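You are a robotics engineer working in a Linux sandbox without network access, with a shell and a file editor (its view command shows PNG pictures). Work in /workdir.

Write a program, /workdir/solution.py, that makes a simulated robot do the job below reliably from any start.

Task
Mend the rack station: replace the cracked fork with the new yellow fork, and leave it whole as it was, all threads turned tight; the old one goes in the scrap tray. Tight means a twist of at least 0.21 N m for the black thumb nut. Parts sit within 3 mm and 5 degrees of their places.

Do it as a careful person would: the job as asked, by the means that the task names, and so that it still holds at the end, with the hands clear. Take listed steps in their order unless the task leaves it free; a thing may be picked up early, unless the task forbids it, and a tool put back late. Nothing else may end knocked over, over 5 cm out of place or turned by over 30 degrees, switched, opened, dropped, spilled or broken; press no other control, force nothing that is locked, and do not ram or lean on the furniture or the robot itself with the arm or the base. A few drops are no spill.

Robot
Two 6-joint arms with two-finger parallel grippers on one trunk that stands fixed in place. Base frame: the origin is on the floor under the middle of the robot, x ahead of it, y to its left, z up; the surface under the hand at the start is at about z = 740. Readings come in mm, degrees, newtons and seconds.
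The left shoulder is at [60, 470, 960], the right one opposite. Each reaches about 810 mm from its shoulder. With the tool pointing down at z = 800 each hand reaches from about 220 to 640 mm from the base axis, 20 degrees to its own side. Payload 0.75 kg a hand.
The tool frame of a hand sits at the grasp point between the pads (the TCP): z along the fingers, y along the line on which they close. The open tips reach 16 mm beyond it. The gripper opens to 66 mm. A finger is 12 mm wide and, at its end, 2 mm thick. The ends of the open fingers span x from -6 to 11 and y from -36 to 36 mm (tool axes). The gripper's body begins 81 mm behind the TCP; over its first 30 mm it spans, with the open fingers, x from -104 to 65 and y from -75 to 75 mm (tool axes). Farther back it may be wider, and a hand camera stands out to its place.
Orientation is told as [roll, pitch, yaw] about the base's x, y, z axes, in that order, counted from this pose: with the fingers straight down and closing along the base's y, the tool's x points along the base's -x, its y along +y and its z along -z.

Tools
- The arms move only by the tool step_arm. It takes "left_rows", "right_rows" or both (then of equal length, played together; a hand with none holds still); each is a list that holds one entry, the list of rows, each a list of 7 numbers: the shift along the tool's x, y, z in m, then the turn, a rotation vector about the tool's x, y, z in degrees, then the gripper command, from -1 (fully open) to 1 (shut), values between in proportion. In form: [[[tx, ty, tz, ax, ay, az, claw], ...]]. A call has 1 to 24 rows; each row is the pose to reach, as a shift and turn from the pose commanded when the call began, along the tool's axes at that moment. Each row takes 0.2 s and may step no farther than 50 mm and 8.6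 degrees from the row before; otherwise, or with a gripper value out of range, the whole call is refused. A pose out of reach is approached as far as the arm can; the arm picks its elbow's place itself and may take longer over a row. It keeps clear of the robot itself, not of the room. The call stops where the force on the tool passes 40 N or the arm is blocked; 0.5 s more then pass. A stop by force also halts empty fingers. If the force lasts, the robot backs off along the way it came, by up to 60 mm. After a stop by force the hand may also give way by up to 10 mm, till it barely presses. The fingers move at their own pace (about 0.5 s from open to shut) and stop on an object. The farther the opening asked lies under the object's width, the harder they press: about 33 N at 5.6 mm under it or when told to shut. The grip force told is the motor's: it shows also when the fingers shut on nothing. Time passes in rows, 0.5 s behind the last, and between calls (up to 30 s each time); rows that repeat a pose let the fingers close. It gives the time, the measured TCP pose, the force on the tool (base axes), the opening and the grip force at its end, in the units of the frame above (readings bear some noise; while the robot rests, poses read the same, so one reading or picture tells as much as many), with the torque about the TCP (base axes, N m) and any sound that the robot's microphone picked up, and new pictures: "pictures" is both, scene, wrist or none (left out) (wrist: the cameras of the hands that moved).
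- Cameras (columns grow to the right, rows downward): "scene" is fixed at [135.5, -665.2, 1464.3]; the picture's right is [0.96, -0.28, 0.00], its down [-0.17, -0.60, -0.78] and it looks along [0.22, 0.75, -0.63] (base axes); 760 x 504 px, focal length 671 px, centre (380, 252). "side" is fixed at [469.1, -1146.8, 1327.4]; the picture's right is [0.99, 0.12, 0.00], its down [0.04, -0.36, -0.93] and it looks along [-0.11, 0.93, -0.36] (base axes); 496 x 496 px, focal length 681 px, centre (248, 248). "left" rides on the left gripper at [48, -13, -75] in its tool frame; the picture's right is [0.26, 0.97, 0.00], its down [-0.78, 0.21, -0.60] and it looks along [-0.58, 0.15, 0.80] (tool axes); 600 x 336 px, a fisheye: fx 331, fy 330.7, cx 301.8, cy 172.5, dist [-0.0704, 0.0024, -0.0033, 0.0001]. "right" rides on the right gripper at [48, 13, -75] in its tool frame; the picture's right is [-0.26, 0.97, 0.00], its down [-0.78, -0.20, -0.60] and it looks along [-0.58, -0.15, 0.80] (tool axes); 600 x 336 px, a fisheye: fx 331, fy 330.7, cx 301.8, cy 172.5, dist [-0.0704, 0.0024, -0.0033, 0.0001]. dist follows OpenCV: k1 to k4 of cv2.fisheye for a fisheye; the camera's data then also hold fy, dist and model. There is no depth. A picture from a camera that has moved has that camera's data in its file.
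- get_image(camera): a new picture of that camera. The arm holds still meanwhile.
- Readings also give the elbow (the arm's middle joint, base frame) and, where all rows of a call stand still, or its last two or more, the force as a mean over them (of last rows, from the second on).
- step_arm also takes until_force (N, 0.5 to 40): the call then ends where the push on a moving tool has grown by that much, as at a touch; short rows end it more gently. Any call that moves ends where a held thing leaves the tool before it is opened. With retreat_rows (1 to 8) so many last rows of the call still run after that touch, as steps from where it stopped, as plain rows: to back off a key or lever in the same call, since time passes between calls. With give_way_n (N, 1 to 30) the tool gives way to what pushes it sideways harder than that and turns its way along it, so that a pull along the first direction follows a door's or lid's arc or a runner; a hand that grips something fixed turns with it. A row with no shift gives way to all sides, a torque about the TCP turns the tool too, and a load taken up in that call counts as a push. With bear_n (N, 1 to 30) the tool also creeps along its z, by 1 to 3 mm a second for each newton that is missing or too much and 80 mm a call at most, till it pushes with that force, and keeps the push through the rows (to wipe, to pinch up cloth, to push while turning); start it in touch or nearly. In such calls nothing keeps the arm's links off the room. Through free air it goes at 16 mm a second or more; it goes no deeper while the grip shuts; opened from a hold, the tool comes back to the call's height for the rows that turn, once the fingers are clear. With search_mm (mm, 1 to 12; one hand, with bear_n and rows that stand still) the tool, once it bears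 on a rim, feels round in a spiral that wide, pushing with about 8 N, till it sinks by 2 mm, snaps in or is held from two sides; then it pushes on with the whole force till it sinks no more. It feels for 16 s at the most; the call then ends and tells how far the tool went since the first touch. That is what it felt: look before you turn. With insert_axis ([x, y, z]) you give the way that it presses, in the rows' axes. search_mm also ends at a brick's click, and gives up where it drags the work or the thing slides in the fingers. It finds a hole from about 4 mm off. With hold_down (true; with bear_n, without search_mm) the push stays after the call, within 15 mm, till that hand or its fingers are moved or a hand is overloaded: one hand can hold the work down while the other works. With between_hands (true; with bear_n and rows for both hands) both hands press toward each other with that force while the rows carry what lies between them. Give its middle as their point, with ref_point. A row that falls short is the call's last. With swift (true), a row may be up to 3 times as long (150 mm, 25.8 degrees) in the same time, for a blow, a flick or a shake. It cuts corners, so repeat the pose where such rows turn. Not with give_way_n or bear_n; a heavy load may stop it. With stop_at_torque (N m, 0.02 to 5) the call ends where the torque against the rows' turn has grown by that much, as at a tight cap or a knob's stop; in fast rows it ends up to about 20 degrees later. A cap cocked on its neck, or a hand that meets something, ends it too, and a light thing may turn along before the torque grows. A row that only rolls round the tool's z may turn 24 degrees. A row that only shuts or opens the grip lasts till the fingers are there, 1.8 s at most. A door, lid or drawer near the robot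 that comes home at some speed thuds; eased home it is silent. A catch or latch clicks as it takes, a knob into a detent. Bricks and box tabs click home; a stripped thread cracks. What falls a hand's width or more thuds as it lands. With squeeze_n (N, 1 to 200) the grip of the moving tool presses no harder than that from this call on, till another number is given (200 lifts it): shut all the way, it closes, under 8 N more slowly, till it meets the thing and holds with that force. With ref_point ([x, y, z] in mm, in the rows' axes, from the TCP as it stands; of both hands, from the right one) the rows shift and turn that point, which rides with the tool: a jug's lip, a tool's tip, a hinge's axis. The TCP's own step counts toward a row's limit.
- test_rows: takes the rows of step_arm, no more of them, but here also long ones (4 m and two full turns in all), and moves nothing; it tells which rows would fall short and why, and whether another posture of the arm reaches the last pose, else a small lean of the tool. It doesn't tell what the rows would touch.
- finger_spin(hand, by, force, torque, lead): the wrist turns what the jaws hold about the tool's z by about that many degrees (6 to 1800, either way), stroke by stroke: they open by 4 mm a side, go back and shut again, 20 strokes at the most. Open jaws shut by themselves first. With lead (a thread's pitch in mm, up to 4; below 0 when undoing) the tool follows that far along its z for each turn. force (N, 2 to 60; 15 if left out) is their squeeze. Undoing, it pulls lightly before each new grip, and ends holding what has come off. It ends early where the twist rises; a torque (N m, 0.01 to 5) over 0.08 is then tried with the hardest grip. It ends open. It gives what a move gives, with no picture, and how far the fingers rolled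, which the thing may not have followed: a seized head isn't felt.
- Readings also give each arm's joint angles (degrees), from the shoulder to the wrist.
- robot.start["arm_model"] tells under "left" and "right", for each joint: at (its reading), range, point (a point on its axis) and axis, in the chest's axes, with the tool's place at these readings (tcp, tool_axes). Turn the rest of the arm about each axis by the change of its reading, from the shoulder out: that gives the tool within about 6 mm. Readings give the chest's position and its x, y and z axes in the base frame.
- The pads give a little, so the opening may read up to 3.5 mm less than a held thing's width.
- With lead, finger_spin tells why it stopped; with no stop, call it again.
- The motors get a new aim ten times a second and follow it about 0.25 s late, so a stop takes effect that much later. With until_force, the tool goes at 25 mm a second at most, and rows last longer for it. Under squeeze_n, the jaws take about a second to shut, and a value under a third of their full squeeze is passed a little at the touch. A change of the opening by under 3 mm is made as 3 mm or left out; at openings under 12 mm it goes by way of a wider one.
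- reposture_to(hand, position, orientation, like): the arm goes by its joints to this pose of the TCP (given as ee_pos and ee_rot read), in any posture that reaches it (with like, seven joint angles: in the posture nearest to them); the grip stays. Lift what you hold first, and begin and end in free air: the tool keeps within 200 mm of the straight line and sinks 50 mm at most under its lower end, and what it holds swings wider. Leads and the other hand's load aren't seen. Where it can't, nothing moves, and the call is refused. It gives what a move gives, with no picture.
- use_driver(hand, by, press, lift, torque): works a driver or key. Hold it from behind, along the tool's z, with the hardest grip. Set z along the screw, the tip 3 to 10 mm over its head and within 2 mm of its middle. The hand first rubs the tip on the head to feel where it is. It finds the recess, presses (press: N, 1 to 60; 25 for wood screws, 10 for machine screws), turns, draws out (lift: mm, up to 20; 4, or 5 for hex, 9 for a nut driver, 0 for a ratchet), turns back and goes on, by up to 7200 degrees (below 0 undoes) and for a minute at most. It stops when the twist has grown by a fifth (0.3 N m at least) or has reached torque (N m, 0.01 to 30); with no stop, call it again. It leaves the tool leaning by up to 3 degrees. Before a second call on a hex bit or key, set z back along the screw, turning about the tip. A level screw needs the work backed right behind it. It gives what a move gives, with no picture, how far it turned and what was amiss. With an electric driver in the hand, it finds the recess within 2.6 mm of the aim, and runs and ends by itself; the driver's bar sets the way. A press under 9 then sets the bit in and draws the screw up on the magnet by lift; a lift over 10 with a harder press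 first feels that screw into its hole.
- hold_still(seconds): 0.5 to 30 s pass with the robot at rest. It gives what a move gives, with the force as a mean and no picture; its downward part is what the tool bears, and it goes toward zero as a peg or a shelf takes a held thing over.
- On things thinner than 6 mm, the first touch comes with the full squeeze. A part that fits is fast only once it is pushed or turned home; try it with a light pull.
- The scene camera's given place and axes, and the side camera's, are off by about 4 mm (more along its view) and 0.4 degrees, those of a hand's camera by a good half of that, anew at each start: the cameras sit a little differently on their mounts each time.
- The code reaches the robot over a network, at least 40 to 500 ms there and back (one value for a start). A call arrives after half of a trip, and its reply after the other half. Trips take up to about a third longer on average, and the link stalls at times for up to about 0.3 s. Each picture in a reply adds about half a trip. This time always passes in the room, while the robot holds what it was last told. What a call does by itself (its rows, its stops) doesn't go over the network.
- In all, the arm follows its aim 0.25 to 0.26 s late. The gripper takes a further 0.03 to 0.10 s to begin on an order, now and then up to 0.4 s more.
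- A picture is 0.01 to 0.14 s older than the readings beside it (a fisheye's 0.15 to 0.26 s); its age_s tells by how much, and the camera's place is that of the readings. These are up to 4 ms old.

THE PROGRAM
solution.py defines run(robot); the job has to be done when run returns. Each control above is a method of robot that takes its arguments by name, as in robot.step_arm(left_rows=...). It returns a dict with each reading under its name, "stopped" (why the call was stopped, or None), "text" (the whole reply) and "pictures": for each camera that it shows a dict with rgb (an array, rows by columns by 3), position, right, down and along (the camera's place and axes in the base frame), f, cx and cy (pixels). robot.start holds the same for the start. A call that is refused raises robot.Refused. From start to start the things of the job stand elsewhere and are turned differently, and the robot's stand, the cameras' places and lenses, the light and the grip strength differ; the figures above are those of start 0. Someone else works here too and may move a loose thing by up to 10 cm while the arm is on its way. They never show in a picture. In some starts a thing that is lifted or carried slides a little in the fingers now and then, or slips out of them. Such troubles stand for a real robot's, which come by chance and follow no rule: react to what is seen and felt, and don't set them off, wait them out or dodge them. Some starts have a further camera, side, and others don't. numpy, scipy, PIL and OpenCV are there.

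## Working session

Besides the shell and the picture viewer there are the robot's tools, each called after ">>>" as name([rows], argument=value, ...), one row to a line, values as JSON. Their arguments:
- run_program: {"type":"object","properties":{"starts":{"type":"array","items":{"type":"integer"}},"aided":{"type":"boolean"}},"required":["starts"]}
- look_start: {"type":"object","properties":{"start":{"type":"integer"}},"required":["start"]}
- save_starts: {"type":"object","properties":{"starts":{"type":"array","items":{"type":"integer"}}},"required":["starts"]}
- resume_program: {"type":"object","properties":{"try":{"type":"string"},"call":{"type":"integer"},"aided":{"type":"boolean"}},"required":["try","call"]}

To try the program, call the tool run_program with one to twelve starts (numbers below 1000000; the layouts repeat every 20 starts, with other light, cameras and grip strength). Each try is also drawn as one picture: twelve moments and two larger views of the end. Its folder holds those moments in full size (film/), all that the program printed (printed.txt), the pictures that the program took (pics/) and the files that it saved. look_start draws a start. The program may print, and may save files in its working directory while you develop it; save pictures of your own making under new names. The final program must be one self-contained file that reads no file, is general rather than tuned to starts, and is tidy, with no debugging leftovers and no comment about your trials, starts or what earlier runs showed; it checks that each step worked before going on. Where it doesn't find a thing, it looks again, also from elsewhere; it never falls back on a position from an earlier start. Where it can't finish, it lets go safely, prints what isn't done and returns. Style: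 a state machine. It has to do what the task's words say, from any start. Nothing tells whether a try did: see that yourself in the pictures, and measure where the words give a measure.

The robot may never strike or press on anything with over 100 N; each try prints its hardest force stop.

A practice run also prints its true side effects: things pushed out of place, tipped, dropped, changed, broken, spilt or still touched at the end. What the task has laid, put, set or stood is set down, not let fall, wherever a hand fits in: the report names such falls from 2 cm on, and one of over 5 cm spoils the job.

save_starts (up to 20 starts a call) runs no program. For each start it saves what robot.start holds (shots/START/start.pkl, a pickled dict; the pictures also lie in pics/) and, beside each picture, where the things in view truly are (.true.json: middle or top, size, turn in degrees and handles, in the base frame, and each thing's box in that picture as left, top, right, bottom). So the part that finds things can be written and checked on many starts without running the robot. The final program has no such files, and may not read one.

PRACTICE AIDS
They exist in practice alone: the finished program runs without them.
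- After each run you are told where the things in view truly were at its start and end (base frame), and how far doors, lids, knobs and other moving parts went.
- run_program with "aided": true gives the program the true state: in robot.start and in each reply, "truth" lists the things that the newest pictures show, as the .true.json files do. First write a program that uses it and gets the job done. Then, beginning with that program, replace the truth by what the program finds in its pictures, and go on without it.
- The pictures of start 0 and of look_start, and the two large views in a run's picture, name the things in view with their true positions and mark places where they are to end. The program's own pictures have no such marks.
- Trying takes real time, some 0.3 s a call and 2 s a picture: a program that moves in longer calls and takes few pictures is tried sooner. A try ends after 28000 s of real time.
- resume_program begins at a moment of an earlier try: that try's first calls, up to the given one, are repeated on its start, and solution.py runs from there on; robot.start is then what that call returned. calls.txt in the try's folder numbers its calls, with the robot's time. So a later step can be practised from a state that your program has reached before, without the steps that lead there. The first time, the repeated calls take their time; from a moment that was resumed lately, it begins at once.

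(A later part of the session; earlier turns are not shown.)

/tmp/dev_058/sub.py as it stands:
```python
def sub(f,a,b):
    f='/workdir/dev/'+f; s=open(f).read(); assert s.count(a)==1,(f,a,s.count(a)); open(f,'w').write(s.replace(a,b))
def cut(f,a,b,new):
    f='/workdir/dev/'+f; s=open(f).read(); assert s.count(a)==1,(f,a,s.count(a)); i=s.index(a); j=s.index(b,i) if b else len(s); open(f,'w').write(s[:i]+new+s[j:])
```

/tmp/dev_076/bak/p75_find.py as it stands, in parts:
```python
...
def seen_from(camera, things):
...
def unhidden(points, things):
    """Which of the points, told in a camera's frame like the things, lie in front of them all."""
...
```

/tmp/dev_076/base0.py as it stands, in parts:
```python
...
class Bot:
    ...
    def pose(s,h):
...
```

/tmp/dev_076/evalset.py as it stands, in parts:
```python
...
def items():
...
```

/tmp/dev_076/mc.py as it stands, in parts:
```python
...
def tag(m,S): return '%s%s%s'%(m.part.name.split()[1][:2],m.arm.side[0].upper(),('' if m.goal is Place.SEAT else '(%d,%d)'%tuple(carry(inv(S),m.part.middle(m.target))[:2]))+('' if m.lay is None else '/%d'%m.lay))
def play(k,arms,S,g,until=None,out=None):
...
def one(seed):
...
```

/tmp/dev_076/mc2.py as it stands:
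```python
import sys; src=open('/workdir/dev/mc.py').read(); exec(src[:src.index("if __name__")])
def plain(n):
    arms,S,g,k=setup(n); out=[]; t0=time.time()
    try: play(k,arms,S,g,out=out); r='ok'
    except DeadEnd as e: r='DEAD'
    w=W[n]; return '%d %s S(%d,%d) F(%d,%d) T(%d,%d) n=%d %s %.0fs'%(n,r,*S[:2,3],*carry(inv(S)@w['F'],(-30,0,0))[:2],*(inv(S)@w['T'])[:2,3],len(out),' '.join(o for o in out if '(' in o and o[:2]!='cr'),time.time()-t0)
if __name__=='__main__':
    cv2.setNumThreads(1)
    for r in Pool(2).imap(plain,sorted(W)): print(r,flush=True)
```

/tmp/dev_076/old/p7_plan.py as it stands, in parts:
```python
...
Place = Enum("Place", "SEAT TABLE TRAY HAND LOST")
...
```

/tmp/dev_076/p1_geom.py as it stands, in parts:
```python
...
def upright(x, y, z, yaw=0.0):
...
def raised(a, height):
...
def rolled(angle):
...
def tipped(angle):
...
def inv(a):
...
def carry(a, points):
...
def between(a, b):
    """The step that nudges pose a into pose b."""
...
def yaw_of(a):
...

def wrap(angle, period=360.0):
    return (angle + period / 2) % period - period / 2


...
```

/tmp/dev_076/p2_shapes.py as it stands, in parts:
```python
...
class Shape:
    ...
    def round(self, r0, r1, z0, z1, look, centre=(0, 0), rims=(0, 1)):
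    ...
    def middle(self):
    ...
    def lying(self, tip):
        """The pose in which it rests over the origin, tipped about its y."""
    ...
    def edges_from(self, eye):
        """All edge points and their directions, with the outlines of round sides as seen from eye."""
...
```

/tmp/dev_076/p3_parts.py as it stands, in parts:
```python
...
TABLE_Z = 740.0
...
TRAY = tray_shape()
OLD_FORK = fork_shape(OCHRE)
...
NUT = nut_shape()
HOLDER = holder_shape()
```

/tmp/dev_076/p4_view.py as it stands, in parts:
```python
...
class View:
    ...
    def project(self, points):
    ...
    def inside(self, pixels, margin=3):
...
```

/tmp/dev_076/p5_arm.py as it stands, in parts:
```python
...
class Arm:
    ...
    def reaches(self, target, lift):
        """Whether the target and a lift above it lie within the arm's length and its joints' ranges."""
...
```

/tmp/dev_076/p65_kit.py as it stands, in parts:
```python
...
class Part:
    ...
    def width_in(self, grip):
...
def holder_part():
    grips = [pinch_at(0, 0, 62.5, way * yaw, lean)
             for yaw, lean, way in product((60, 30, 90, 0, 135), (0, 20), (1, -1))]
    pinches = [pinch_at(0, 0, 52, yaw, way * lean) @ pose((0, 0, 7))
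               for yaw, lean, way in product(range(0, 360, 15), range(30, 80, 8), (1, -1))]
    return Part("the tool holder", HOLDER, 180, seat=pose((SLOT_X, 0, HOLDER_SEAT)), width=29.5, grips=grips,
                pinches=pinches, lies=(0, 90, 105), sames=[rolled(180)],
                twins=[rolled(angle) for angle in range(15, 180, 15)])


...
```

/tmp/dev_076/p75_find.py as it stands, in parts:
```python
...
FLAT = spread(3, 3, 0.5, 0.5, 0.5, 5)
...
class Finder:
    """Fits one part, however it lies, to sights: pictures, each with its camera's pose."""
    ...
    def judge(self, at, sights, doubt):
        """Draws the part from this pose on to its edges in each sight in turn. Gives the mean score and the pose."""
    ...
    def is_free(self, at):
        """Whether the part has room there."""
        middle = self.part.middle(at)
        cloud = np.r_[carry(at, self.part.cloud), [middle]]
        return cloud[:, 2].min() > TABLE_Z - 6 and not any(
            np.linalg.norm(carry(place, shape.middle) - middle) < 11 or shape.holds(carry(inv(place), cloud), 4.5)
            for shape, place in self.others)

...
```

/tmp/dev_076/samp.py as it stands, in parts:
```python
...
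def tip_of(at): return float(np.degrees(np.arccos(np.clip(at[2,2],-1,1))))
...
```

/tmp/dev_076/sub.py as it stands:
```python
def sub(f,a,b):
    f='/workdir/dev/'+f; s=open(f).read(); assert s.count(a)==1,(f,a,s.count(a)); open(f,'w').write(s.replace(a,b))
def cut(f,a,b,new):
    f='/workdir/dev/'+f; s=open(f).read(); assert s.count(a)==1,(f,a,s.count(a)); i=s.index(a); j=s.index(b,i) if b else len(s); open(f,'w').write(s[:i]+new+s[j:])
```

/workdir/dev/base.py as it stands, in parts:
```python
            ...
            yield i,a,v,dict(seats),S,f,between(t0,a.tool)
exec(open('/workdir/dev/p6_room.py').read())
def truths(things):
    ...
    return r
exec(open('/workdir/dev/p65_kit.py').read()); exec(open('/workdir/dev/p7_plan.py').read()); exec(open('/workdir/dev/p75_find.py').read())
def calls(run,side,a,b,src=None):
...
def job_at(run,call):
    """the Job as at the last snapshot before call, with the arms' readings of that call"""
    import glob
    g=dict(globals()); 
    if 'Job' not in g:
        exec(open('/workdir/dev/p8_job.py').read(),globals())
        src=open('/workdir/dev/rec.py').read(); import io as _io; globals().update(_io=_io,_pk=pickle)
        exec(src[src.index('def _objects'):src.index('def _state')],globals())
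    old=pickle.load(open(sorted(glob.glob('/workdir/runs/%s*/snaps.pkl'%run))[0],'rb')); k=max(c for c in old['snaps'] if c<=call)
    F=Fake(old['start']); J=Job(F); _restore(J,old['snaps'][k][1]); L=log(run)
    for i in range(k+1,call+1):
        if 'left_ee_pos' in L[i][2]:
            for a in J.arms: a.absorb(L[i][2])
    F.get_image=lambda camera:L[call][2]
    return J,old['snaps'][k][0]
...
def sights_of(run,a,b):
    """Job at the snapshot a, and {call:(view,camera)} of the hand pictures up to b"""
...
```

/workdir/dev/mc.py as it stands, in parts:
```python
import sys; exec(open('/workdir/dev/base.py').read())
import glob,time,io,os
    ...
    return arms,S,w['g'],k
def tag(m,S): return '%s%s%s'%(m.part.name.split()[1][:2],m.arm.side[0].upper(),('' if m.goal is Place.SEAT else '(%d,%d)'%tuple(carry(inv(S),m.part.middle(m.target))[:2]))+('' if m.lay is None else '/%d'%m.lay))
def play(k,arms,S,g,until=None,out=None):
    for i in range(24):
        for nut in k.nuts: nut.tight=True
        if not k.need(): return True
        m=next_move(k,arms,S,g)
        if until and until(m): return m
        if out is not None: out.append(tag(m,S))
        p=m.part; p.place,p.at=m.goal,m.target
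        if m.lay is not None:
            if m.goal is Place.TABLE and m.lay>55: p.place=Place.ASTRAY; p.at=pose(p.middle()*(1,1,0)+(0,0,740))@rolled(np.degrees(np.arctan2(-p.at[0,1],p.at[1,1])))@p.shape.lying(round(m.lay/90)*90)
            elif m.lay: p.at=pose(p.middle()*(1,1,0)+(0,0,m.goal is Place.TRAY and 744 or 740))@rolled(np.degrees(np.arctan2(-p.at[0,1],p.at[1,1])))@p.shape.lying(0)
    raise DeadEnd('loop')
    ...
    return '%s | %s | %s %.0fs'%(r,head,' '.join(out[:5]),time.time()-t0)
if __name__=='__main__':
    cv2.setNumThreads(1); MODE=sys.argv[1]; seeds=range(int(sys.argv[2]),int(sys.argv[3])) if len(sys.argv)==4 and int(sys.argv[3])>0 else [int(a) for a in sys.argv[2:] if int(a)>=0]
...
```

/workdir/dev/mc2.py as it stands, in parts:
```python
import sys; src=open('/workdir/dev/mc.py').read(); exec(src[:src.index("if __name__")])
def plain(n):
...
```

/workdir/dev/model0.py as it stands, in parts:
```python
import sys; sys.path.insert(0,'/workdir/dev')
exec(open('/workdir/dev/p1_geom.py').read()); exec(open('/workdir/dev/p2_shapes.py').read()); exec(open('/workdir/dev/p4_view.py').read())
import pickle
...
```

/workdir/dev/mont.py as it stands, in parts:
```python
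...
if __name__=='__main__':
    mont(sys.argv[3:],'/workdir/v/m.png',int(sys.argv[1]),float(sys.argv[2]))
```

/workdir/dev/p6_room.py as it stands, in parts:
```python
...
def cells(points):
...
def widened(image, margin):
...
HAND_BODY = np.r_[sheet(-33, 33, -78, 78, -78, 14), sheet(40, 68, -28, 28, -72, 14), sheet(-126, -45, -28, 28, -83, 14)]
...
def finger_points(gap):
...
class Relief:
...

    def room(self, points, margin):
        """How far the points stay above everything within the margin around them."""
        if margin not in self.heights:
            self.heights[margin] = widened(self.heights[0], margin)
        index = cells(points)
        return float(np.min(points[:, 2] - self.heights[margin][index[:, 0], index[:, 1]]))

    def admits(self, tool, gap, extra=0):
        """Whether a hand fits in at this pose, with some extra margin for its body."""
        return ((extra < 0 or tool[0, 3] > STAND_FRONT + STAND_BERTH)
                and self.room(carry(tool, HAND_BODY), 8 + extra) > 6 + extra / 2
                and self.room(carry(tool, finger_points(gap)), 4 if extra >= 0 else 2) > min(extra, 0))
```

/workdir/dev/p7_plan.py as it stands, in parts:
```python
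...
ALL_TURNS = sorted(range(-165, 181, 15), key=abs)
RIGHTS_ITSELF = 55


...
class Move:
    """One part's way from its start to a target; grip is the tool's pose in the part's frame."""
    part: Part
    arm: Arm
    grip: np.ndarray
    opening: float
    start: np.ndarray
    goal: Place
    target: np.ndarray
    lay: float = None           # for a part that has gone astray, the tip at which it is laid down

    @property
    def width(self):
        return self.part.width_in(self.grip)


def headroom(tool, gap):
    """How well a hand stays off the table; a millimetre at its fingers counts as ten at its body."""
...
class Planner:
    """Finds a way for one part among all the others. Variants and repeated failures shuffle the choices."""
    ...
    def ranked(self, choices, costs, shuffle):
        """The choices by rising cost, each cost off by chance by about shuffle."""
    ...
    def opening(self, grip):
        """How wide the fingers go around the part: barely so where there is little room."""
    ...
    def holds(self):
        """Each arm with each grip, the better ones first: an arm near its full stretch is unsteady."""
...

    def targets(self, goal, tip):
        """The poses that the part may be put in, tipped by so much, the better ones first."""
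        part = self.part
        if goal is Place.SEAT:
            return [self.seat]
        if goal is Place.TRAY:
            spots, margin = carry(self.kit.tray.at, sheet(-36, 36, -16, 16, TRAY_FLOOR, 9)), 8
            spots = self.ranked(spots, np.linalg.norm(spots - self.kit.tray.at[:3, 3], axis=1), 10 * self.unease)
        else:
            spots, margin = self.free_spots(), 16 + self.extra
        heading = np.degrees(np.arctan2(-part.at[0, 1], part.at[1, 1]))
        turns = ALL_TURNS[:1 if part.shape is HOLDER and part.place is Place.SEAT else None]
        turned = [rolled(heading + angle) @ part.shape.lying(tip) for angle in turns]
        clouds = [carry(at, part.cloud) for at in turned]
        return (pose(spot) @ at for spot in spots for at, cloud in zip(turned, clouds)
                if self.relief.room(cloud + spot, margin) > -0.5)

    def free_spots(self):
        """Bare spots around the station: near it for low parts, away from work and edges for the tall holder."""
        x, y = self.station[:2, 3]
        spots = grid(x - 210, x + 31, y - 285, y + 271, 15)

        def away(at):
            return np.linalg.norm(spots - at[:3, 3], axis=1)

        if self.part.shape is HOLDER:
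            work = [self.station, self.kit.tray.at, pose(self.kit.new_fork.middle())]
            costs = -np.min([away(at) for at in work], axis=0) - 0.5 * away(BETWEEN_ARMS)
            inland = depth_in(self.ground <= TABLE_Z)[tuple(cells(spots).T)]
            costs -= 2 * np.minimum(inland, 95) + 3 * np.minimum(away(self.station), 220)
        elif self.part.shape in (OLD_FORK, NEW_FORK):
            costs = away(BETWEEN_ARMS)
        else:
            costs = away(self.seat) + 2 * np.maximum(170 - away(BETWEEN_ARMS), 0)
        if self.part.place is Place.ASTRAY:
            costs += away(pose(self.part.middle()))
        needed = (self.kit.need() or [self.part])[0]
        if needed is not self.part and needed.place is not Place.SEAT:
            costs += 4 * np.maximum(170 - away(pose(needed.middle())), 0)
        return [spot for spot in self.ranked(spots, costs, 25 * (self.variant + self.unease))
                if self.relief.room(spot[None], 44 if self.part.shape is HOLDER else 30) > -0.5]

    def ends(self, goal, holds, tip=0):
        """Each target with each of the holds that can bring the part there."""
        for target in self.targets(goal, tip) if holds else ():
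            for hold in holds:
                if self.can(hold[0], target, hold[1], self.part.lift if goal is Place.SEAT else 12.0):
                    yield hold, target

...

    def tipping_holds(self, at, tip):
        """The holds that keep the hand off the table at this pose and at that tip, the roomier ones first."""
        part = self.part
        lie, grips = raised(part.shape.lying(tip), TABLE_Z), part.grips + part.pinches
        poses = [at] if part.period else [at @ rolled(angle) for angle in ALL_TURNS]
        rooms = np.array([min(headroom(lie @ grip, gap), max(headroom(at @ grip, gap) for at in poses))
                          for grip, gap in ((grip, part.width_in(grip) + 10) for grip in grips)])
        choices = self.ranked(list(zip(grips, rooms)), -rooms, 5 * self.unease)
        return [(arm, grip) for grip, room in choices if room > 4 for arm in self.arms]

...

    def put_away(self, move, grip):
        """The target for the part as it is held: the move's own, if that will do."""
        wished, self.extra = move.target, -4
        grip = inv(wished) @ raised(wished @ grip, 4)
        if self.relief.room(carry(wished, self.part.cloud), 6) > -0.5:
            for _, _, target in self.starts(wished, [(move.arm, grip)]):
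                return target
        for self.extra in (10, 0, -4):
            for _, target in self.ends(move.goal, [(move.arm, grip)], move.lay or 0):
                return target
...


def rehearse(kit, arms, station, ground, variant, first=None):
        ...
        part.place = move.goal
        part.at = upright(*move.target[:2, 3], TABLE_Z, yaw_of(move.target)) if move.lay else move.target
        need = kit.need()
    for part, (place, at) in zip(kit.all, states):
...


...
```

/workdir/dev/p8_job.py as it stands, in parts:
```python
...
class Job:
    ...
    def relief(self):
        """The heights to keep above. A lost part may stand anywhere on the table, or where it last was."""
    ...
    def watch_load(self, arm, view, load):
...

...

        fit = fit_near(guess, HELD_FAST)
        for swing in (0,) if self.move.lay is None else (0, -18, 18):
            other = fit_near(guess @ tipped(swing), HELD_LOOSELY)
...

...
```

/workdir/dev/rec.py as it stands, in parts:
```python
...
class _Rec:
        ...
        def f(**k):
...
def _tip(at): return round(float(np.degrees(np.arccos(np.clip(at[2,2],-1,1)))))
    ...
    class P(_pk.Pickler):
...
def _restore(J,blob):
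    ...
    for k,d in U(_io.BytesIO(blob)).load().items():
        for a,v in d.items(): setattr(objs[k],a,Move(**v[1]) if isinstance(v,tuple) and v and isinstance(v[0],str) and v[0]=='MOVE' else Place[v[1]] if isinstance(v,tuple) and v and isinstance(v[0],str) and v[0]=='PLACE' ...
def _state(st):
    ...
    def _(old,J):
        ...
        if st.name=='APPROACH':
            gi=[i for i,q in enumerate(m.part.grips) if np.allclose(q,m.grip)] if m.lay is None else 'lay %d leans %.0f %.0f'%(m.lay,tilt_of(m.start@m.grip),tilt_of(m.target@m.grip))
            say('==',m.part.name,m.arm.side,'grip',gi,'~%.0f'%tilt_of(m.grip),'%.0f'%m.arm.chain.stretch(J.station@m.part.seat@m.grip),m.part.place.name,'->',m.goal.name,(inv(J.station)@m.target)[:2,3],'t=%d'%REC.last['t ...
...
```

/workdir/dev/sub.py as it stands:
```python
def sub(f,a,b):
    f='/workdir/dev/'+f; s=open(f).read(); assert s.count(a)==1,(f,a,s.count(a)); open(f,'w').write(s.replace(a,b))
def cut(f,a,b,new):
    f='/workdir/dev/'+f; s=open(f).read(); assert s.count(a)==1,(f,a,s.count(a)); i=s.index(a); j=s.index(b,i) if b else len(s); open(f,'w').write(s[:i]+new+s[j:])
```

```bash
cd /workdir && python - <<'E'
import sys; sys.path.insert(0,'dev')
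from sub import *
sub('p75_find.py','''            np.linalg.norm(carry(place, shape.middle) - middle) < 11 or shape.holds(carry(inv(place), cloud), 4.5)
            for shape, place in self.others)''','''            shape is not TRAY and np.linalg.norm(carry(place, shape.middle) - middle) < 11
            or shape.holds(carry(inv(place), cloud), 4.5) for shape, place in self.others)''')
E
cat > dev/t.py <<'E'
exec(open('/workdir/dev/base.py').read())
def crop(v,cam,p,r=45,s=3):
    u=v.project(carry(inv(cam),p)[None])[0]; im=cv2.getRectSubPix(np.ascontiguousarray(v.raw[...,::-1]),(2*r,2*r),tuple(map(float,u))); return cv2.resize(im,None,fx=s,fy=s,interpolation=cv2.INTER_CUBIC)
ims=[]
for run,a,b,tp in (('077_start42',624,671,(-39,-133,14)),('077_start44',103,204,(-21,-129,15))):
    J,S=sights_of(run,a,b); p=J.kit.nuts[0]; F=Finder(p,J.kit,J.station); m=carry(J.station,tp); k=0
    print(run,'last',carry(inv(J.station),p.middle()).astype(int),'tray',between(J.station,J.kit.tray.at).round(1))
    for c,(v,cam) in S.items():
        loc=carry(inv(cam),m)[None]
        if not(v.inside(v.project(loc))[0] and unhidden(loc,seen_from(cam,F.others)+v.blockers)[0]): print(c,'hidden',end='; '); continue
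        fits=[]
        for yaw in range(0,360,30):
            at=rolled(yaw)@NUT.lying(90); at=pose(m-p.middle(at))@at; fits.append(F.judge(at,[(v,cam)],FLAT))
        s,at=max(fits,key=lambda f:f[0]); print(c,'d%d %.2f yaw %d %s'%(np.linalg.norm(loc),s,np.degrees(np.arctan2(at[1,2],at[0,2])),'' if F.is_free(at) else 'notfree'),end='; ')
        if k<10: im=crop(v,cam,m); cv2.putText(im,str(c),(3,14),0,.5,(0,255,0)); ims.append(im); k+=1
    print()
ims+=[ims[0]*0]*(-len(ims)%5)
cv2.imwrite('/workdir/v/m.png',np.vstack([np.hstack(ims[i:i+5]) for i in range(0,len(ims),5)]))
E
grep -n "SEARCH" runs/077_start42/out.txt runs/077_start44/out.txt | head -8; python dev/t.py
```

```text
runs/077_start42/out.txt:17:338 SEARCH
runs/077_start42/out.txt:28:421 SEARCH
runs/077_start42/out.txt:45:518 SEARCH
runs/077_start42/out.txt:60:624 SEARCH
runs/077_start44/out.txt:5:29 SEARCH
runs/077_start44/out.txt:19:103 SEARCH
runs/077_start44/out.txt:44:204 SEARCH
runs/077_start44/out.txt:69:304 SEARCH
<function run at 0x7ffa47927880> last [ -45 -102   48] tray [ -13.1 -201.     0.     0.     0.    -0.3]
628 d266 0.61 yaw -91 ; 630 d279 0.72 yaw -91 ; 634 hidden; 636 d364 0.65 yaw -91 ; 640 hidden; 643 d619 0.60 yaw -90 ; 644 hidden; 647 d136 0.54 yaw -94 ; 649 hidden; 656 d149 0.58 yaw -90 ; 665 d268 0.62 yaw -91 ; 667 d236 0.58 yaw -90 ; 669 d328 0.68 yaw -90 ; 671 hidden; 
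077_start44 last [-49 -69 114] tray [ -19.5 -197.8    0.     0.     0.    -0.1]
107 hidden; 109 d299 0.57 yaw 57 ; 111 hidden; 116 d343 0.51 yaw 59 ; 120 hidden; 125 hidden; 127 d192 0.66 yaw 56 ; 133 d212 0.47 yaw 57 ; 138 d645 0.43 yaw -28 ; 141 d462 0.79 yaw -121 ; 144 d277 0.76 yaw 56 ; 147 d241 0.66 yaw 56 ; 149 hidden; 152 d370 0.54 yaw 59 ; 154 hidden; 164 d278 0.62 yaw 59 ; 175 hidden; 177 hidden; 179 hidden; 183 d335 0.74 yaw -120 ; 185 hidden; 187 hidden; 190 hidden; 192 hidden; 194 hidden; 200 hidden; 202 hidden; 204 hidden; 
```

View /workdir/v/m.png

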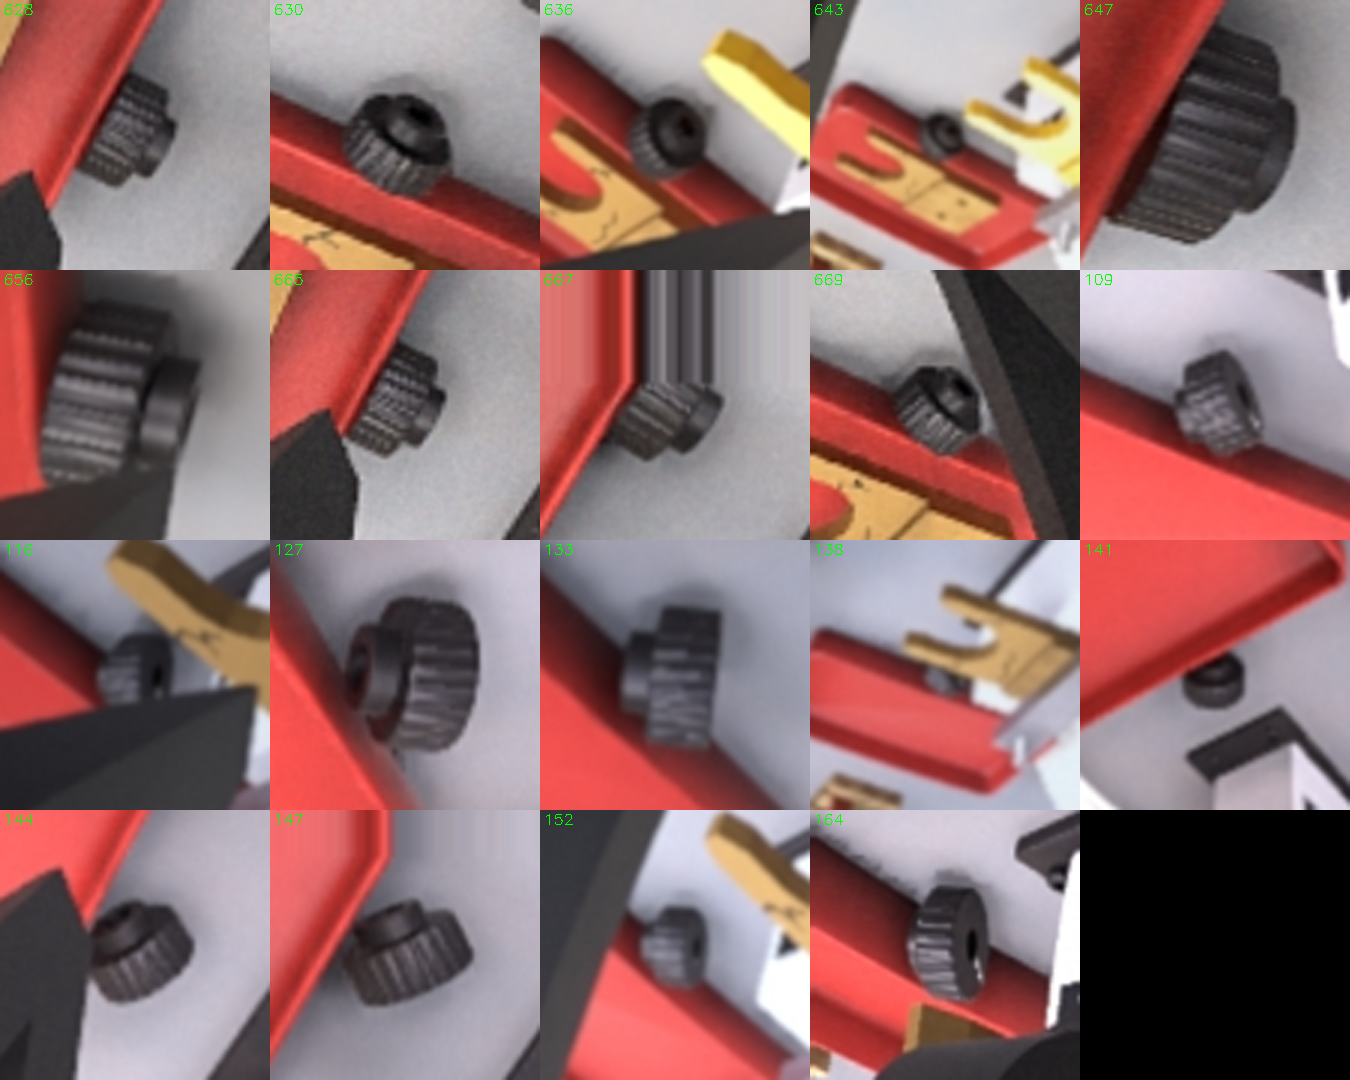

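```bash
cd /workdir; sed -n 1,139p dev/p2_shapes.py
```

```text
# --------------------------------------------------------------------------
# Shapes: convex solids that hide things, and the edges that show in pictures
# --------------------------------------------------------------------------

# Rough looks of the materials: brightness, yellowness, redness, and how far the brightness may be off.
BLACK = (55, 0, 0, 15)
WHITE = (215, -5, 0, 15)
STEEL = (140, -3, 0, 60)
DARK_STEEL = (100, 0, 0, 30)
OCHRE = (120, 90, 40, 30)
YELLOW = (200, 160, 25, 30)
BEIGE = (185, 15, 15, 90)
OLIVE = (130, 20, 10, 20)
RED = (105, 60, 140, 20)
PAPER = (250, 5, 0, 20)
GROUND = (170, 0, 0, 35)
GLARE = (250, 0, 0, 20)


def ring(radius, z, centre=(0, 0), count=16):
    angle = np.arange(count) * 2 * np.pi / count
    return np.c_[centre[0] + radius * np.cos(angle), centre[1] + radius * np.sin(angle), np.full(count, z)]


class Shape:
    """A rigid thing: its solids, its fixed edges and its round sides."""

    def __init__(self, step=2.0):
        self.step = step
        self.solids = []
        self.hulls = []
        self.sides = []
        self.points = np.zeros((0, 3))
        self.tangents = np.zeros((0, 3))

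    def solid(self, corners, look):
        planes = np.unique(np.round(ConvexHull(corners).equations, 4), axis=0)
        corners = np.asarray(corners, float)
        self.hulls.append(corners)
        middle = (corners.min(0) + corners.max(0)) / 2
        self.solids.append((planes, np.array(look, float), middle, np.linalg.norm(corners - middle, axis=1).max()))

    def edge(self, a, b, margin=1.0, density=1):
        a, b = np.array(a, float), np.array(b, float)
        length, step = np.linalg.norm(b - a), self.step / density
        count = max(1, int((length - 2 * margin) / step + 0.5))
        share = 0.5 + (np.arange(count) - (count - 1) / 2) * step / length
        self.add(a + share[:, None] * (b - a), np.tile(unit(b - a), (count, 1)))

    def add(self, points, tangents):
        self.points = np.r_[self.points, points]
        self.tangents = np.r_[self.tangents, tangents]

    def circle(self, radius, z, centre=(0, 0), keep=None, fewest=12):
        points = ring(radius, z, centre, max(fewest, int(2 * np.pi * radius / self.step)))
        if keep is not None:
            points = points[keep(points)]
        self.add(points, unit(np.cross(UP, points - (centre[0], centre[1], z))))

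    def outline(self, corners, z, closed=True):
        for a, b in zip(corners, corners[1:] + corners[:1] if closed else corners[1:]):
            self.edge((*a, z), (*b, z))

    def prism(self, corners, z0, z1, look, edges=True):
        self.solid([(*c, z) for c in corners for z in (z0, z1)], look)
        if edges:
            self.outline(corners, z0)
            self.outline(corners, z1)
            for c in corners:
                self.edge((*c, z0), (*c, z1))

    def box(self, x0, x1, y0, y1, z0, z1, look, edges=True):
        self.prism([(x0, y0), (x1, y0), (x1, y1), (x0, y1)], z0, z1, look, edges)

    def round(self, r0, r1, z0, z1, look, centre=(0, 0), rims=(0, 1)):
        self.solid(np.r_[ring(r0, z0, centre, 20), ring(r1, z1, centre, 20)], look)
        for k in rims:
            self.circle((r0, r1)[k], (z0, z1)[k], centre)
        self.sides.append((np.array(centre, float), r0, r1, z0, z1))

    def spot(self, radius, z, centre, look):
        """The mouth of a hole in a level face."""
        self.solid(np.r_[ring(radius, z + 0.02, centre), ring(radius, z + 0.04, centre)], look)
        self.circle(radius, z + 0.04, centre, fewest=int(2 * radius ** 2))

    @property
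    def middle(self):
        return (self.points.min(0) + self.points.max(0)) / 2

    def lying(self, tip):
        """The pose in which it rests over the origin, tipped about its y."""
        at = tipped(tip) @ pose(-self.middle)
        return raised(at, -carry(at, np.concatenate(self.hulls))[:, 2].min())

    def edges_from(self, eye):
        """All edge points and their directions, with the outlines of round sides as seen from eye."""
        points, tangents = [self.points], [self.tangents]
        for centre, r0, r1, z0, z1 in self.sides:
            slope = (r1 - r0) / (z1 - z0)
            offset = eye[:2] - centre
            cosine = (r0 + slope * (eye[2] - z0)) / (np.linalg.norm(offset) + 1e-9)
            if abs(cosine) >= 0.98:
                continue
            count = max(1, int((z1 - z0) / self.step))
            share = (np.arange(count)[:, None] + 0.5) / count
            for sign in (-1, 1):
                angle = np.arctan2(offset[1], offset[0]) + sign * np.arccos(cosine)
                out = np.array([np.cos(angle), np.sin(angle)])
                a, b = np.r_[centre + r0 * out, z0], np.r_[centre + r1 * out, z1]
                points.append(a + share * (b - a))
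                tangents.append(np.tile(unit(b - a), (count, 1)))
        return np.concatenate(points), np.concatenate(tangents)

    def holds(self, points, depth):
        """Whether any of the points lies this deep inside."""
        return any(np.any((points @ planes[:, :3].T + planes[:, 3]).max(1) < -depth) for planes, *_ in self.solids)

    def hit(self, eye, rays, shrink, up):
        """For rays from eye: the distance to the nearest solid, and the look of the face that is met."""
        depth = np.full(len(rays), np.inf)
        looks = np.zeros((len(rays), 4))
        rise = np.zeros(len(rays))
        for planes, look, middle, radius in self.solids:
            along = rays @ (middle - eye)
            near = np.flatnonzero(np.sum((middle - eye) ** 2) - along ** 2 < radius ** 2)
            if not len(near):
                continue
            slope = rays[near] @ planes[:, :3].T
            slope[np.abs(slope) < 1e-9] = 1e-9
            reach = -(planes[:, :3] @ eye + planes[:, 3] + shrink) / slope
            entries = np.where(slope < 0, reach, -np.inf)
            enter = entries.max(1)
            met = (enter < np.where(slope > 0, reach, np.inf).min(1)) & (enter > 0) & (enter < depth[near])
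            depth[near[met]] = enter[met]
            looks[near[met]] = look
            rise[near[met]] = planes[entries[met].argmax(1), :3] @ up
        return depth, looks * (0.75 + 0.25 * rise[:, None])
```

```bash
cd /workdir && python - <<'E'
import sys; sys.path.insert(0,'dev')
from sub import *
cut('p2_shapes.py','    def lying(self, tip):','    def edges_from(','''    def resting(self, turned):
        """The pose in which it rests over the origin, turned like this one."""
        at = pose(matrix=turned[:3, :3]) @ pose(-self.middle)
        return raised(at, -carry(at, np.concatenate(self.hulls))[:, 2].min())

    def lying(self, tip):
        return self.resting(tipped(tip))

''')
sub('p1_geom.py','''def wrap(angle''','''def heading_of(a):
    """The yaw of a pose that may be tipped about its y."""
    return float(np.degrees(np.arctan2(-a[0, 1], a[1, 1])))


def wrap(angle''')
f='p7_plan.py'
sub(f,'RIGHTS_ITSELF = 55\n','RIGHTS_ITSELF = np.cos(np.radians(55))\n')
sub(f,'    lay: float = None           # for a part that has gone astray, the tip at which it is laid down','    lie: np.ndarray = None      # for a part that has gone astray, the way it is to lie')
sub(f,'''    def targets(self, goal, tip):
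        """The poses that the part may be put in, tipped by so much, the better ones first."""''','''    def targets(self, goal, lie):
        """The poses that the part may be put in, upright or else lying so, the better ones first."""''')
sub(f,'''        heading = np.degrees(np.arctan2(-part.at[0, 1], part.at[1, 1]))
''','''        lie = part.shape.lying(0) if lie is None else lie
''')
sub(f,'rolled(heading + angle) @ part.shape.lying(tip) for','rolled(heading_of(part.at) + angle) @ lie for')
sub(f,'def ends(self, goal, holds, tip=0):','def ends(self, goal, holds, lie=None):')
sub(f,'self.targets(goal, tip) if holds','self.targets(goal, lie) if holds')
cut(f,'    def tipping_holds(self','    def put_away(','''    def tipping_holds(self, at, lie):
        """The holds that keep the hand off the table at this pose and lying so, the roomier ones first."""
        part = self.part
        lie, grips = raised(lie, TABLE_Z), part.grips + part.pinches
        poses = [at] if part.period else [at @ rolled(angle) for angle in ALL_TURNS]
        rooms = np.array([min(headroom(lie @ grip, gap), max(headroom(at @ grip, gap) for at in poses))
                          for grip, gap in ((grip, part.width_in(grip) + 10) for grip in grips)])
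        choices = self.ranked(list(zip(grips, rooms)), -rooms, 5 * self.unease)
        return [(arm, grip) for grip, room in choices if room > 4 for arm in self.arms]

    def righting(self):
        """The move that lays a stray part where the next can take it: upright, a step nearer to that, or as it lies."""
        part = self.part
        lies = [part.shape.lying(tip) for tip in part.lays]
        if part.shape is HOLDER:
            lies.append(HOLDER.resting(rolled(-heading_of(part.at)) @ part.at))
        aims = [(Place.TRAY, part.shape.lying(tip), lies[0]) for tip in (0, 180) if part.shape is OLD_FORK]
        aims += [(Place.TABLE, lie, nearer) for lie, nearer in zip(lies, [lies[0], *lies])]
        for goal, lie, nearer in aims:
            holds = self.tipping_holds(part.at, lie)
            if lie[2, 2] > RIGHTS_ITSELF:
                settling, later = inv(lie) @ lies[0], self.holds()
            else:
                settling, later = pose(), self.tipping_holds(raised(lie, TABLE_Z), nearer)[:12]
            for self.extra in (10, 0, -4):
                starts = list(islice(self.starts(part.at, holds), 12))
                for (arm, grip, at), target in islice(self.ends(goal, starts, lie), 0, 2500, 5):
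                    if goal is Place.TRAY or any(self.starts(target @ settling, later)):
                        return Move(part, arm, grip, self.opening(grip), at, goal, target, lie)
        return None

''')
sub(f,'[(move.arm, grip)], move.lay or 0):','[(move.arm, grip)], move.lie):')
sub(f,'''        part.at = upright(*move.target[:2, 3], TABLE_Z, yaw_of(move.target)) if move.lay else move.target
''','''        part.at = move.target if move.lie is None else upright(*move.target[:2, 3], TABLE_Z, yaw_of(move.target))
''')
sub(f,'''            costs -= 2 * np.minimum(inland, 95) + 3 * np.minimum(away(self.station), 220)
''','''            costs -= 2 * np.minimum(inland, 95) + 3 * np.minimum(away(self.station), 220)
            costs += 2 * self.relief.under(np.linspace(carry(self.seat, (-70, 0, 0)), spots, 14), 38).max(0)
''')
sub(f,'''"""Bare spots around the station: near it for low parts, away from work and edges for the tall holder."""''','''"""Bare spots: near the station for low parts; for the holder, off all work and edges and with a level way."""''')
cut('p6_room.py','    def room(self, points','    def admits(','''    def under(self, points, margin):
        """The height of the tallest thing within the margin around each point."""
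        if margin not in self.heights:
            self.heights[margin] = widened(self.heights[0], margin)
        index = cells(points)
        return self.heights[margin][index[..., 0], index[..., 1]]

    def room(self, points, margin):
        """How far the points stay above everything within the margin around them."""
        return float(np.min(points[:, 2] - self.under(points, margin)))

''')
import re
for f in ('p8_job.py',):
    s=open('dev/'+f).read(); s=s.replace('move.lay','move.lie'); open('dev/'+f,'w').write(s)
s=open('dev/rec.py').read(); s=s.replace("if m.lay is None else 'lay %d leans %.0f %.0f'%(m.lay,","if m.lie is None else 'lay %d leans %.0f %.0f'%(_tip(m.lie),"); open('dev/rec.py','w').write(s)
s=open('dev/mc.py').read()
s=s.replace("('' if m.lay is None else '/%d'%m.lay))","('' if m.lie is None else '/%d'%tip_of(m.lie)))").replace("def tag(","def tip_of(a): return round(float(np.degrees(np.arccos(np.clip(a[2,2],-1,1)))))\ndef tag(")
s=s.replace("        if m.lay is not None:\n","        if m.lie is not None:\n            m.lay=tip_of(m.lie)\n").replace("if m.goal is Place.TABLE and m.lay>55:","if p.shape is HOLDER and m.lay>55: p.place=Place.ASTRAY\n            elif m.goal is Place.TABLE and m.lay>55:")
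open('dev/mc.py','w').write(s)
E
grep -n "\.lay\b" dev/p*_*.py dev/rec.py; cat > dev/t.py <<'E'
import sys; src=open('/workdir/dev/mc.py').read(); exec(src[:src.index("if __name__")])
for run,c in (('077_start44',43),('077_start40',80)):
    J,_=job_at(run,c); p=J.kit.holder; t0=time.time(); out=[]
    print(p.place,p.middle().round(),'axis',p.at[:3,2].round(2))
    try: play(J.kit,J.arms,J.station,J.ground,out=out)
    except DeadEnd as e: print('DEAD',e)
    print(out,time.time()-t0)
E
python dev/t.py; python dev/mc2.py | cut -c1-130
```

```text
0 ok S(452,-11) F(-120,108) T(-15,-200) n=10 toR(-150,-164) riR(-150,-269) leL(0,149) clL(-29,195) 5s
1 ok S(460,-14) F(-91,133) T(-15,-199) n=10 toR(-166,-283) riR(-150,-164) leL(15,134) clL(1,209) 4s
2 ok S(452,41) F(-163,-97) T(-15,-199) n=10 toL(-75,239) riR(-149,-210) leL(-45,119) clL(-105,119) 5s
3 ok S(462,-59) F(-96,144) T(-15,-200) n=11 toR(-150,-194) riR(-90,-89) leR(-150,-104) clL(0,179) yeL(-149,60) 6s
4 ok S(406,-3) F(-49,205) T(-15,-199) n=10 toR(-134,135) riR(-135,-104) leL(30,149) clL(-59,105) 5s
5 ok S(446,-57) F(-107,90) T(-15,-199) n=10 toR(-166,-284) riR(-90,-89) leR(-150,-119) clL(1,179) 4s
6 ok S(460,88) F(-37,201) T(-14,-199) n=11 toR(-164,-285) riL(-90,89) leL(29,150) clL(-150,89) 6s
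7 ok S(453,-69) F(-57,186) T(-104,-41) n=11 toR(-136,-284) riR(0,-149) leR(-60,-179) clR(-151,-194) yeL(-134,105) 5s
8 ok S(406,-114) F(-6,152) T(-15,-200) n=11 toR(-150,-224) riR(-90,-89) leR(-135,-44) clL(0,254) yeL(-89,120) 6s
9 ok S(408,-17) F(-44,152) T(-14,-199) n=10 toR(-165,-284) riR(-135,-104) leL(0,224) clL(-149,45) 3s
10 ok S(451,-54) F(-54,160) T(-15,-199) n=10 toR(-167,-283) riR(-90,-89) leR(-151,-118) clL(-57,240) 5s
11 ok S(402,-64) F(10,184) T(-15,-200) n=10 toL(-148,255) riR(-90,-89) leR(-134,135) clL(-73,240) 8s
12 ok S(403,88) F(-87,227) T(-15,-200) n=12 toL(-149,165) riL(-74,105) leL(0,149) clL(1,239) yeL(-90,-59)/0 12s
13 ok S(412,-12) F(-72,208) T(-14,-199) n=10 toR(-165,-284) riR(-135,-104) leL(15,149) clL(0,239) 4s
14 ok S(495,-119) F(-75,228) T(-15,-200) n=11 toR(-165,-284) riR(-90,-89) leR(-135,-44) clR(-14,135) yeL(-134,75) 6s
15 ok S(456,89) F(-8,183) T(-15,-200) n=11 toR(-164,-285) riL(-90,89) leL(-105,149) clL(-150,59) 7s
16 ok S(447,37) F(-107,187) T(-15,-200) n=10 toL(-181,269) riR(-74,-90) leL(-45,119) clL(0,179) 4s
17 ok S(406,28) F(-93,148) T(-15,-200) n=10 toL(-61,254) riR(-134,-105) leL(0,149) clL(-1,209) 4s
18 ok S(462,-51) F(-111,125) T(-15,-200) n=10 toR(-164,-285) riR(-89,-90) leR(-149,-120) clL(0,149) 4s
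19 ok S(460,43) F(-162,2) T(-15,-199) n=10 toL(-75,224) riR(-149,-210) leL(-45,119) clL(-105,119) 6sTraceback (most recent call last):
  File "/workdir/dev/t.py", line 3, in <module>
    J,_=job_at(run,c); p=J.kit.holder; t0=time.time(); out=[]
        ~~~~~~^^^^^^^
  File "<string>", line 58, in job_at
  File "<string>", line 14, in _restore
TypeError: Move.__init__() got an unexpected keyword argument 'lay'
```

```bash
cd /workdir && python - <<'E'
import sys; sys.path.insert(0,'dev')
from sub import *
sub('p7_plan.py','costs += 2 * self.relief.under(','costs += self.relief.under(')
sub('rec.py',"Move(**v[1]) if isinstance","Move(**{k:x for k,x in v[1].items() if k!='lay'}) if isinstance")
E
python dev/t.py; python dev/mc2.py | cut -c1-130
```

```text
Place.ASTRAY [ 222. -115.  760.] axis [-0.42 -0.88 -0.24]
DEAD no hand can move the tool holder
['riR(-90,-89)', 'leL(30,149)', 'clR(-134,150)', 'crR(-24,-197)', 'yeL', 'clR', 'leL', 'riR'] 66.2469687461853
Place.ASTRAY [264. 128. 760.] axis [-0.49  0.84 -0.23]
['riR(-148,-166)', 'leL(0,134)', 'clL(-1,194)', 'crR(-17,-204)', 'yeL(-150,13)/0', 'toL(-136,224)/103', 'toL(-136,224)/0', 'yeR', 'clL', 'leL', 'riR', 'toL'] 11.798985719680786
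0 ok S(452,-11) F(-120,108) T(-15,-200) n=10 toL(-74,225) riR(-150,-164) leL(0,149) clR(-120,-89) 8s
1 ok S(460,-14) F(-91,133) T(-15,-199) n=10 toR(-166,-283) riR(-150,-164) leL(15,134) clL(1,209) 7s
2 ok S(452,41) F(-163,-97) T(-15,-199) n=10 toL(-75,239) riR(-149,-210) leL(-45,119) clL(-105,119) 6s
3 ok S(462,-59) F(-96,144) T(-15,-200) n=11 toR(-150,-194) riR(-90,-89) leR(-150,-104) clL(0,179) yeL(-149,60) 10s
4 ok S(406,-3) F(-49,205) T(-15,-199) n=10 toR(-134,135) riR(-135,-104) leL(30,149) clL(-59,105) 9s
5 ok S(446,-57) F(-107,90) T(-15,-199) n=10 toR(-166,-284) riR(-90,-89) leR(-150,-119) clL(1,179) 8s
6 ok S(460,88) F(-37,201) T(-14,-199) n=11 toR(-164,-285) riL(-90,89) leL(29,150) clL(-150,89) 12s
7 ok S(453,-69) F(-57,186) T(-104,-41) n=11 toR(-136,-284) riR(0,-149) leR(-60,-179) clR(-151,-194) yeL(-134,105) 9s
8 ok S(406,-114) F(-6,152) T(-15,-200) n=11 toR(-150,-284) riR(-90,-89) leR(-135,-44) clL(0,254) yeL(-89,120) 10s
9 ok S(408,-17) F(-44,152) T(-14,-199) n=10 toR(-165,-284) riR(-135,-104) leL(0,224) clL(-149,45) 5s
10 ok S(451,-54) F(-54,160) T(-15,-199) n=10 toR(-167,-283) riR(-90,-89) leR(-151,-118) clL(-57,240) 8s
11 ok S(402,-64) F(10,184) T(-15,-200) n=10 toL(-148,255) riR(-90,-89) leR(-134,135) clL(-73,240) 14s
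12 ok S(403,88) F(-87,227) T(-15,-200) n=11 toR(-151,-284) riL(-89,90) leL(-29,135) clL(31,179) 16s
13 ok S(412,-12) F(-72,208) T(-14,-199) n=10 toR(-165,-284) riR(-135,-104) leL(15,149) clL(0,239) 9s
14 ok S(495,-119) F(-75,228) T(-15,-200) n=11 toR(-165,-284) riR(-90,-89) leR(-135,-44) clR(-14,135) yeL(-134,75) 8s
15 ok S(456,89) F(-8,183) T(-15,-200) n=11 toR(-164,-285) riL(-90,89) leL(-105,149) clL(-150,59) 13s
16 ok S(447,37) F(-107,187) T(-15,-200) n=10 toL(-181,269) riR(-74,-90) leL(-45,119) clL(0,179) 5s
17 ok S(406,28) F(-93,148) T(-15,-200) n=10 toL(-61,254) riR(-134,-105) leL(0,149) clL(-1,209) 6s
18 ok S(462,-51) F(-111,125) T(-15,-200) n=10 toR(-164,-285) riR(-89,-90) leR(-149,-120) clL(0,149) 8s
19 ok S(460,43) F(-162,2) T(-15,-199) n=10 toL(-75,224) riR(-149,-210) leL(-45,119) clL(-105,119) 8s
```

```bash
cd /workdir && cat > dev/t.py <<'E'
import sys; src=open('/workdir/dev/mc.py').read(); exec(src[:src.index("if __name__")])
from collections import Counter
J,_=job_at('077_start44',43); p=J.kit.holder; P=Planner(p,J.kit,J.arms,J.station,J.ground)
lie=HOLDER.resting(rolled(-heading_of(p.at))@p.at); holds=P.tipping_holds(p.at,lie); print(len(holds)); P.extra=-4
rows=[]
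for arm,g in holds:
    tool=p.at@g; rows.append((P.relief.room(carry(tool,HAND_BODY),4),P.relief.room(carry(tool,finger_points(P.opening(g))),2),arm.reaches(tool,12),arm.side,tool[:3,2].round(2),tool[:3,3].round()))
print(Counter((r[0]>4,r[1]>-4,r[2]) for r in rows))
for r in sorted(rows,key=lambda r:-min(r[0]-4,r[1]+4))[:12]: print(r)
print(J.arms[1].chain.limits)
print(J.ground[85:130:3,290]-740)
E
python dev/t.py
```

```text
38
Counter({(False, False, False): 26, (False, False, True): 12})
(-26.600685561871614, -41.04391991710963, False, 'left', array([-0.02,  0.49, -0.87]), array([ 228., -107.,  770.]))
(-26.600685561871614, -41.04391991710963, True, 'right', array([-0.02,  0.49, -0.87]), array([ 228., -107.,  770.]))
(-42.13900351000541, -44.90211321055972, False, 'left', array([ 0.04,  0.59, -0.8 ]), array([ 227., -108.,  770.]))
(-42.13900351000541, -44.90211321055972, True, 'right', array([ 0.04,  0.59, -0.8 ]), array([ 227., -108.,  770.]))
(-31.916643152707934, -59.5046019538139, False, 'left', array([ 0.21,  0.38, -0.9 ]), array([ 226., -106.,  771.]))
(-31.916643152707934, -59.5046019538139, False, 'right', array([ 0.21,  0.38, -0.9 ]), array([ 226., -106.,  771.]))
(-52.66577375359873, -43.43915467785723, False, 'left', array([-0.02,  0.49, -0.87]), array([ 225., -112.,  767.]))
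(-52.66577375359873, -43.43915467785723, True, 'right', array([-0.02,  0.49, -0.87]), array([ 225., -112.,  767.]))
(-50.34594554536204, -61.24778391465259, False, 'left', array([ 0.21,  0.38, -0.9 ]), array([ 223., -112.,  768.]))
(-50.34594554536204, -61.24778391465259, False, 'right', array([ 0.21,  0.38, -0.9 ]), array([ 223., -112.,  768.]))
(-45.20315923080409, -62.49226427243525, False, 'left', array([ 0.26,  0.49, -0.83]), array([ 226., -107.,  771.]))
(-45.20315923080409, -62.49226427243525, False, 'right', array([ 0.26,  0.49, -0.83]), array([ 226., -107.,  771.]))
[[-175.  175.]
 [-104.   70.]
 [   2.  178.]
 [-175.  175.]
 [  11.  126.]
 [-175.  175.]]
[97. 97.  0.  0.  0.  0.  0.  0.  0.  0.  0.  0.  0.  0.  0.]
```

```bash
cd /workdir && python - <<'E'
import sys; sys.path.insert(0,'dev')
from sub import *
sub('p65_kit.py','range(30, 80, 8)','range(30, 119, 8)')
E
python dev/t.py | cut -c1-150 | head -9
```

```text
136
Counter({(False, False, True): 51, (False, False, np.False_): 41, (True, True, False): 14, (True, True, True): 14, (True, False, np.False_): 4, (True,
(24.357352362574602, 8.627575306767426, np.False_, 'left', array([-0.25, -0.01, -0.97]), array([ 227., -109.,  770.]))
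(24.357352362574602, 8.627575306767426, True, 'right', array([-0.25, -0.01, -0.97]), array([ 227., -109.,  770.]))
(23.275621968149494, 7.965204724888281, False, 'left', array([-0.3 , -0.14, -0.95]), array([ 227., -108.,  770.]))
(23.275621968149494, 7.965204724888281, True, 'right', array([-0.3 , -0.14, -0.95]), array([ 227., -108.,  770.]))
(22.211427699760634, 7.259171674818731, False, 'left', array([-0.2 ,  0.12, -0.97]), array([ 229., -104.,  770.]))
(22.211427699760634, 7.259171674818731, True, 'right', array([-0.2 ,  0.12, -0.97]), array([ 229., -104.,  770.]))
(24.96437694506517, 6.906404368039034, np.False_, 'left', array([-0.25, -0.01, -0.97]), array([ 229., -103.,  769.]))
```

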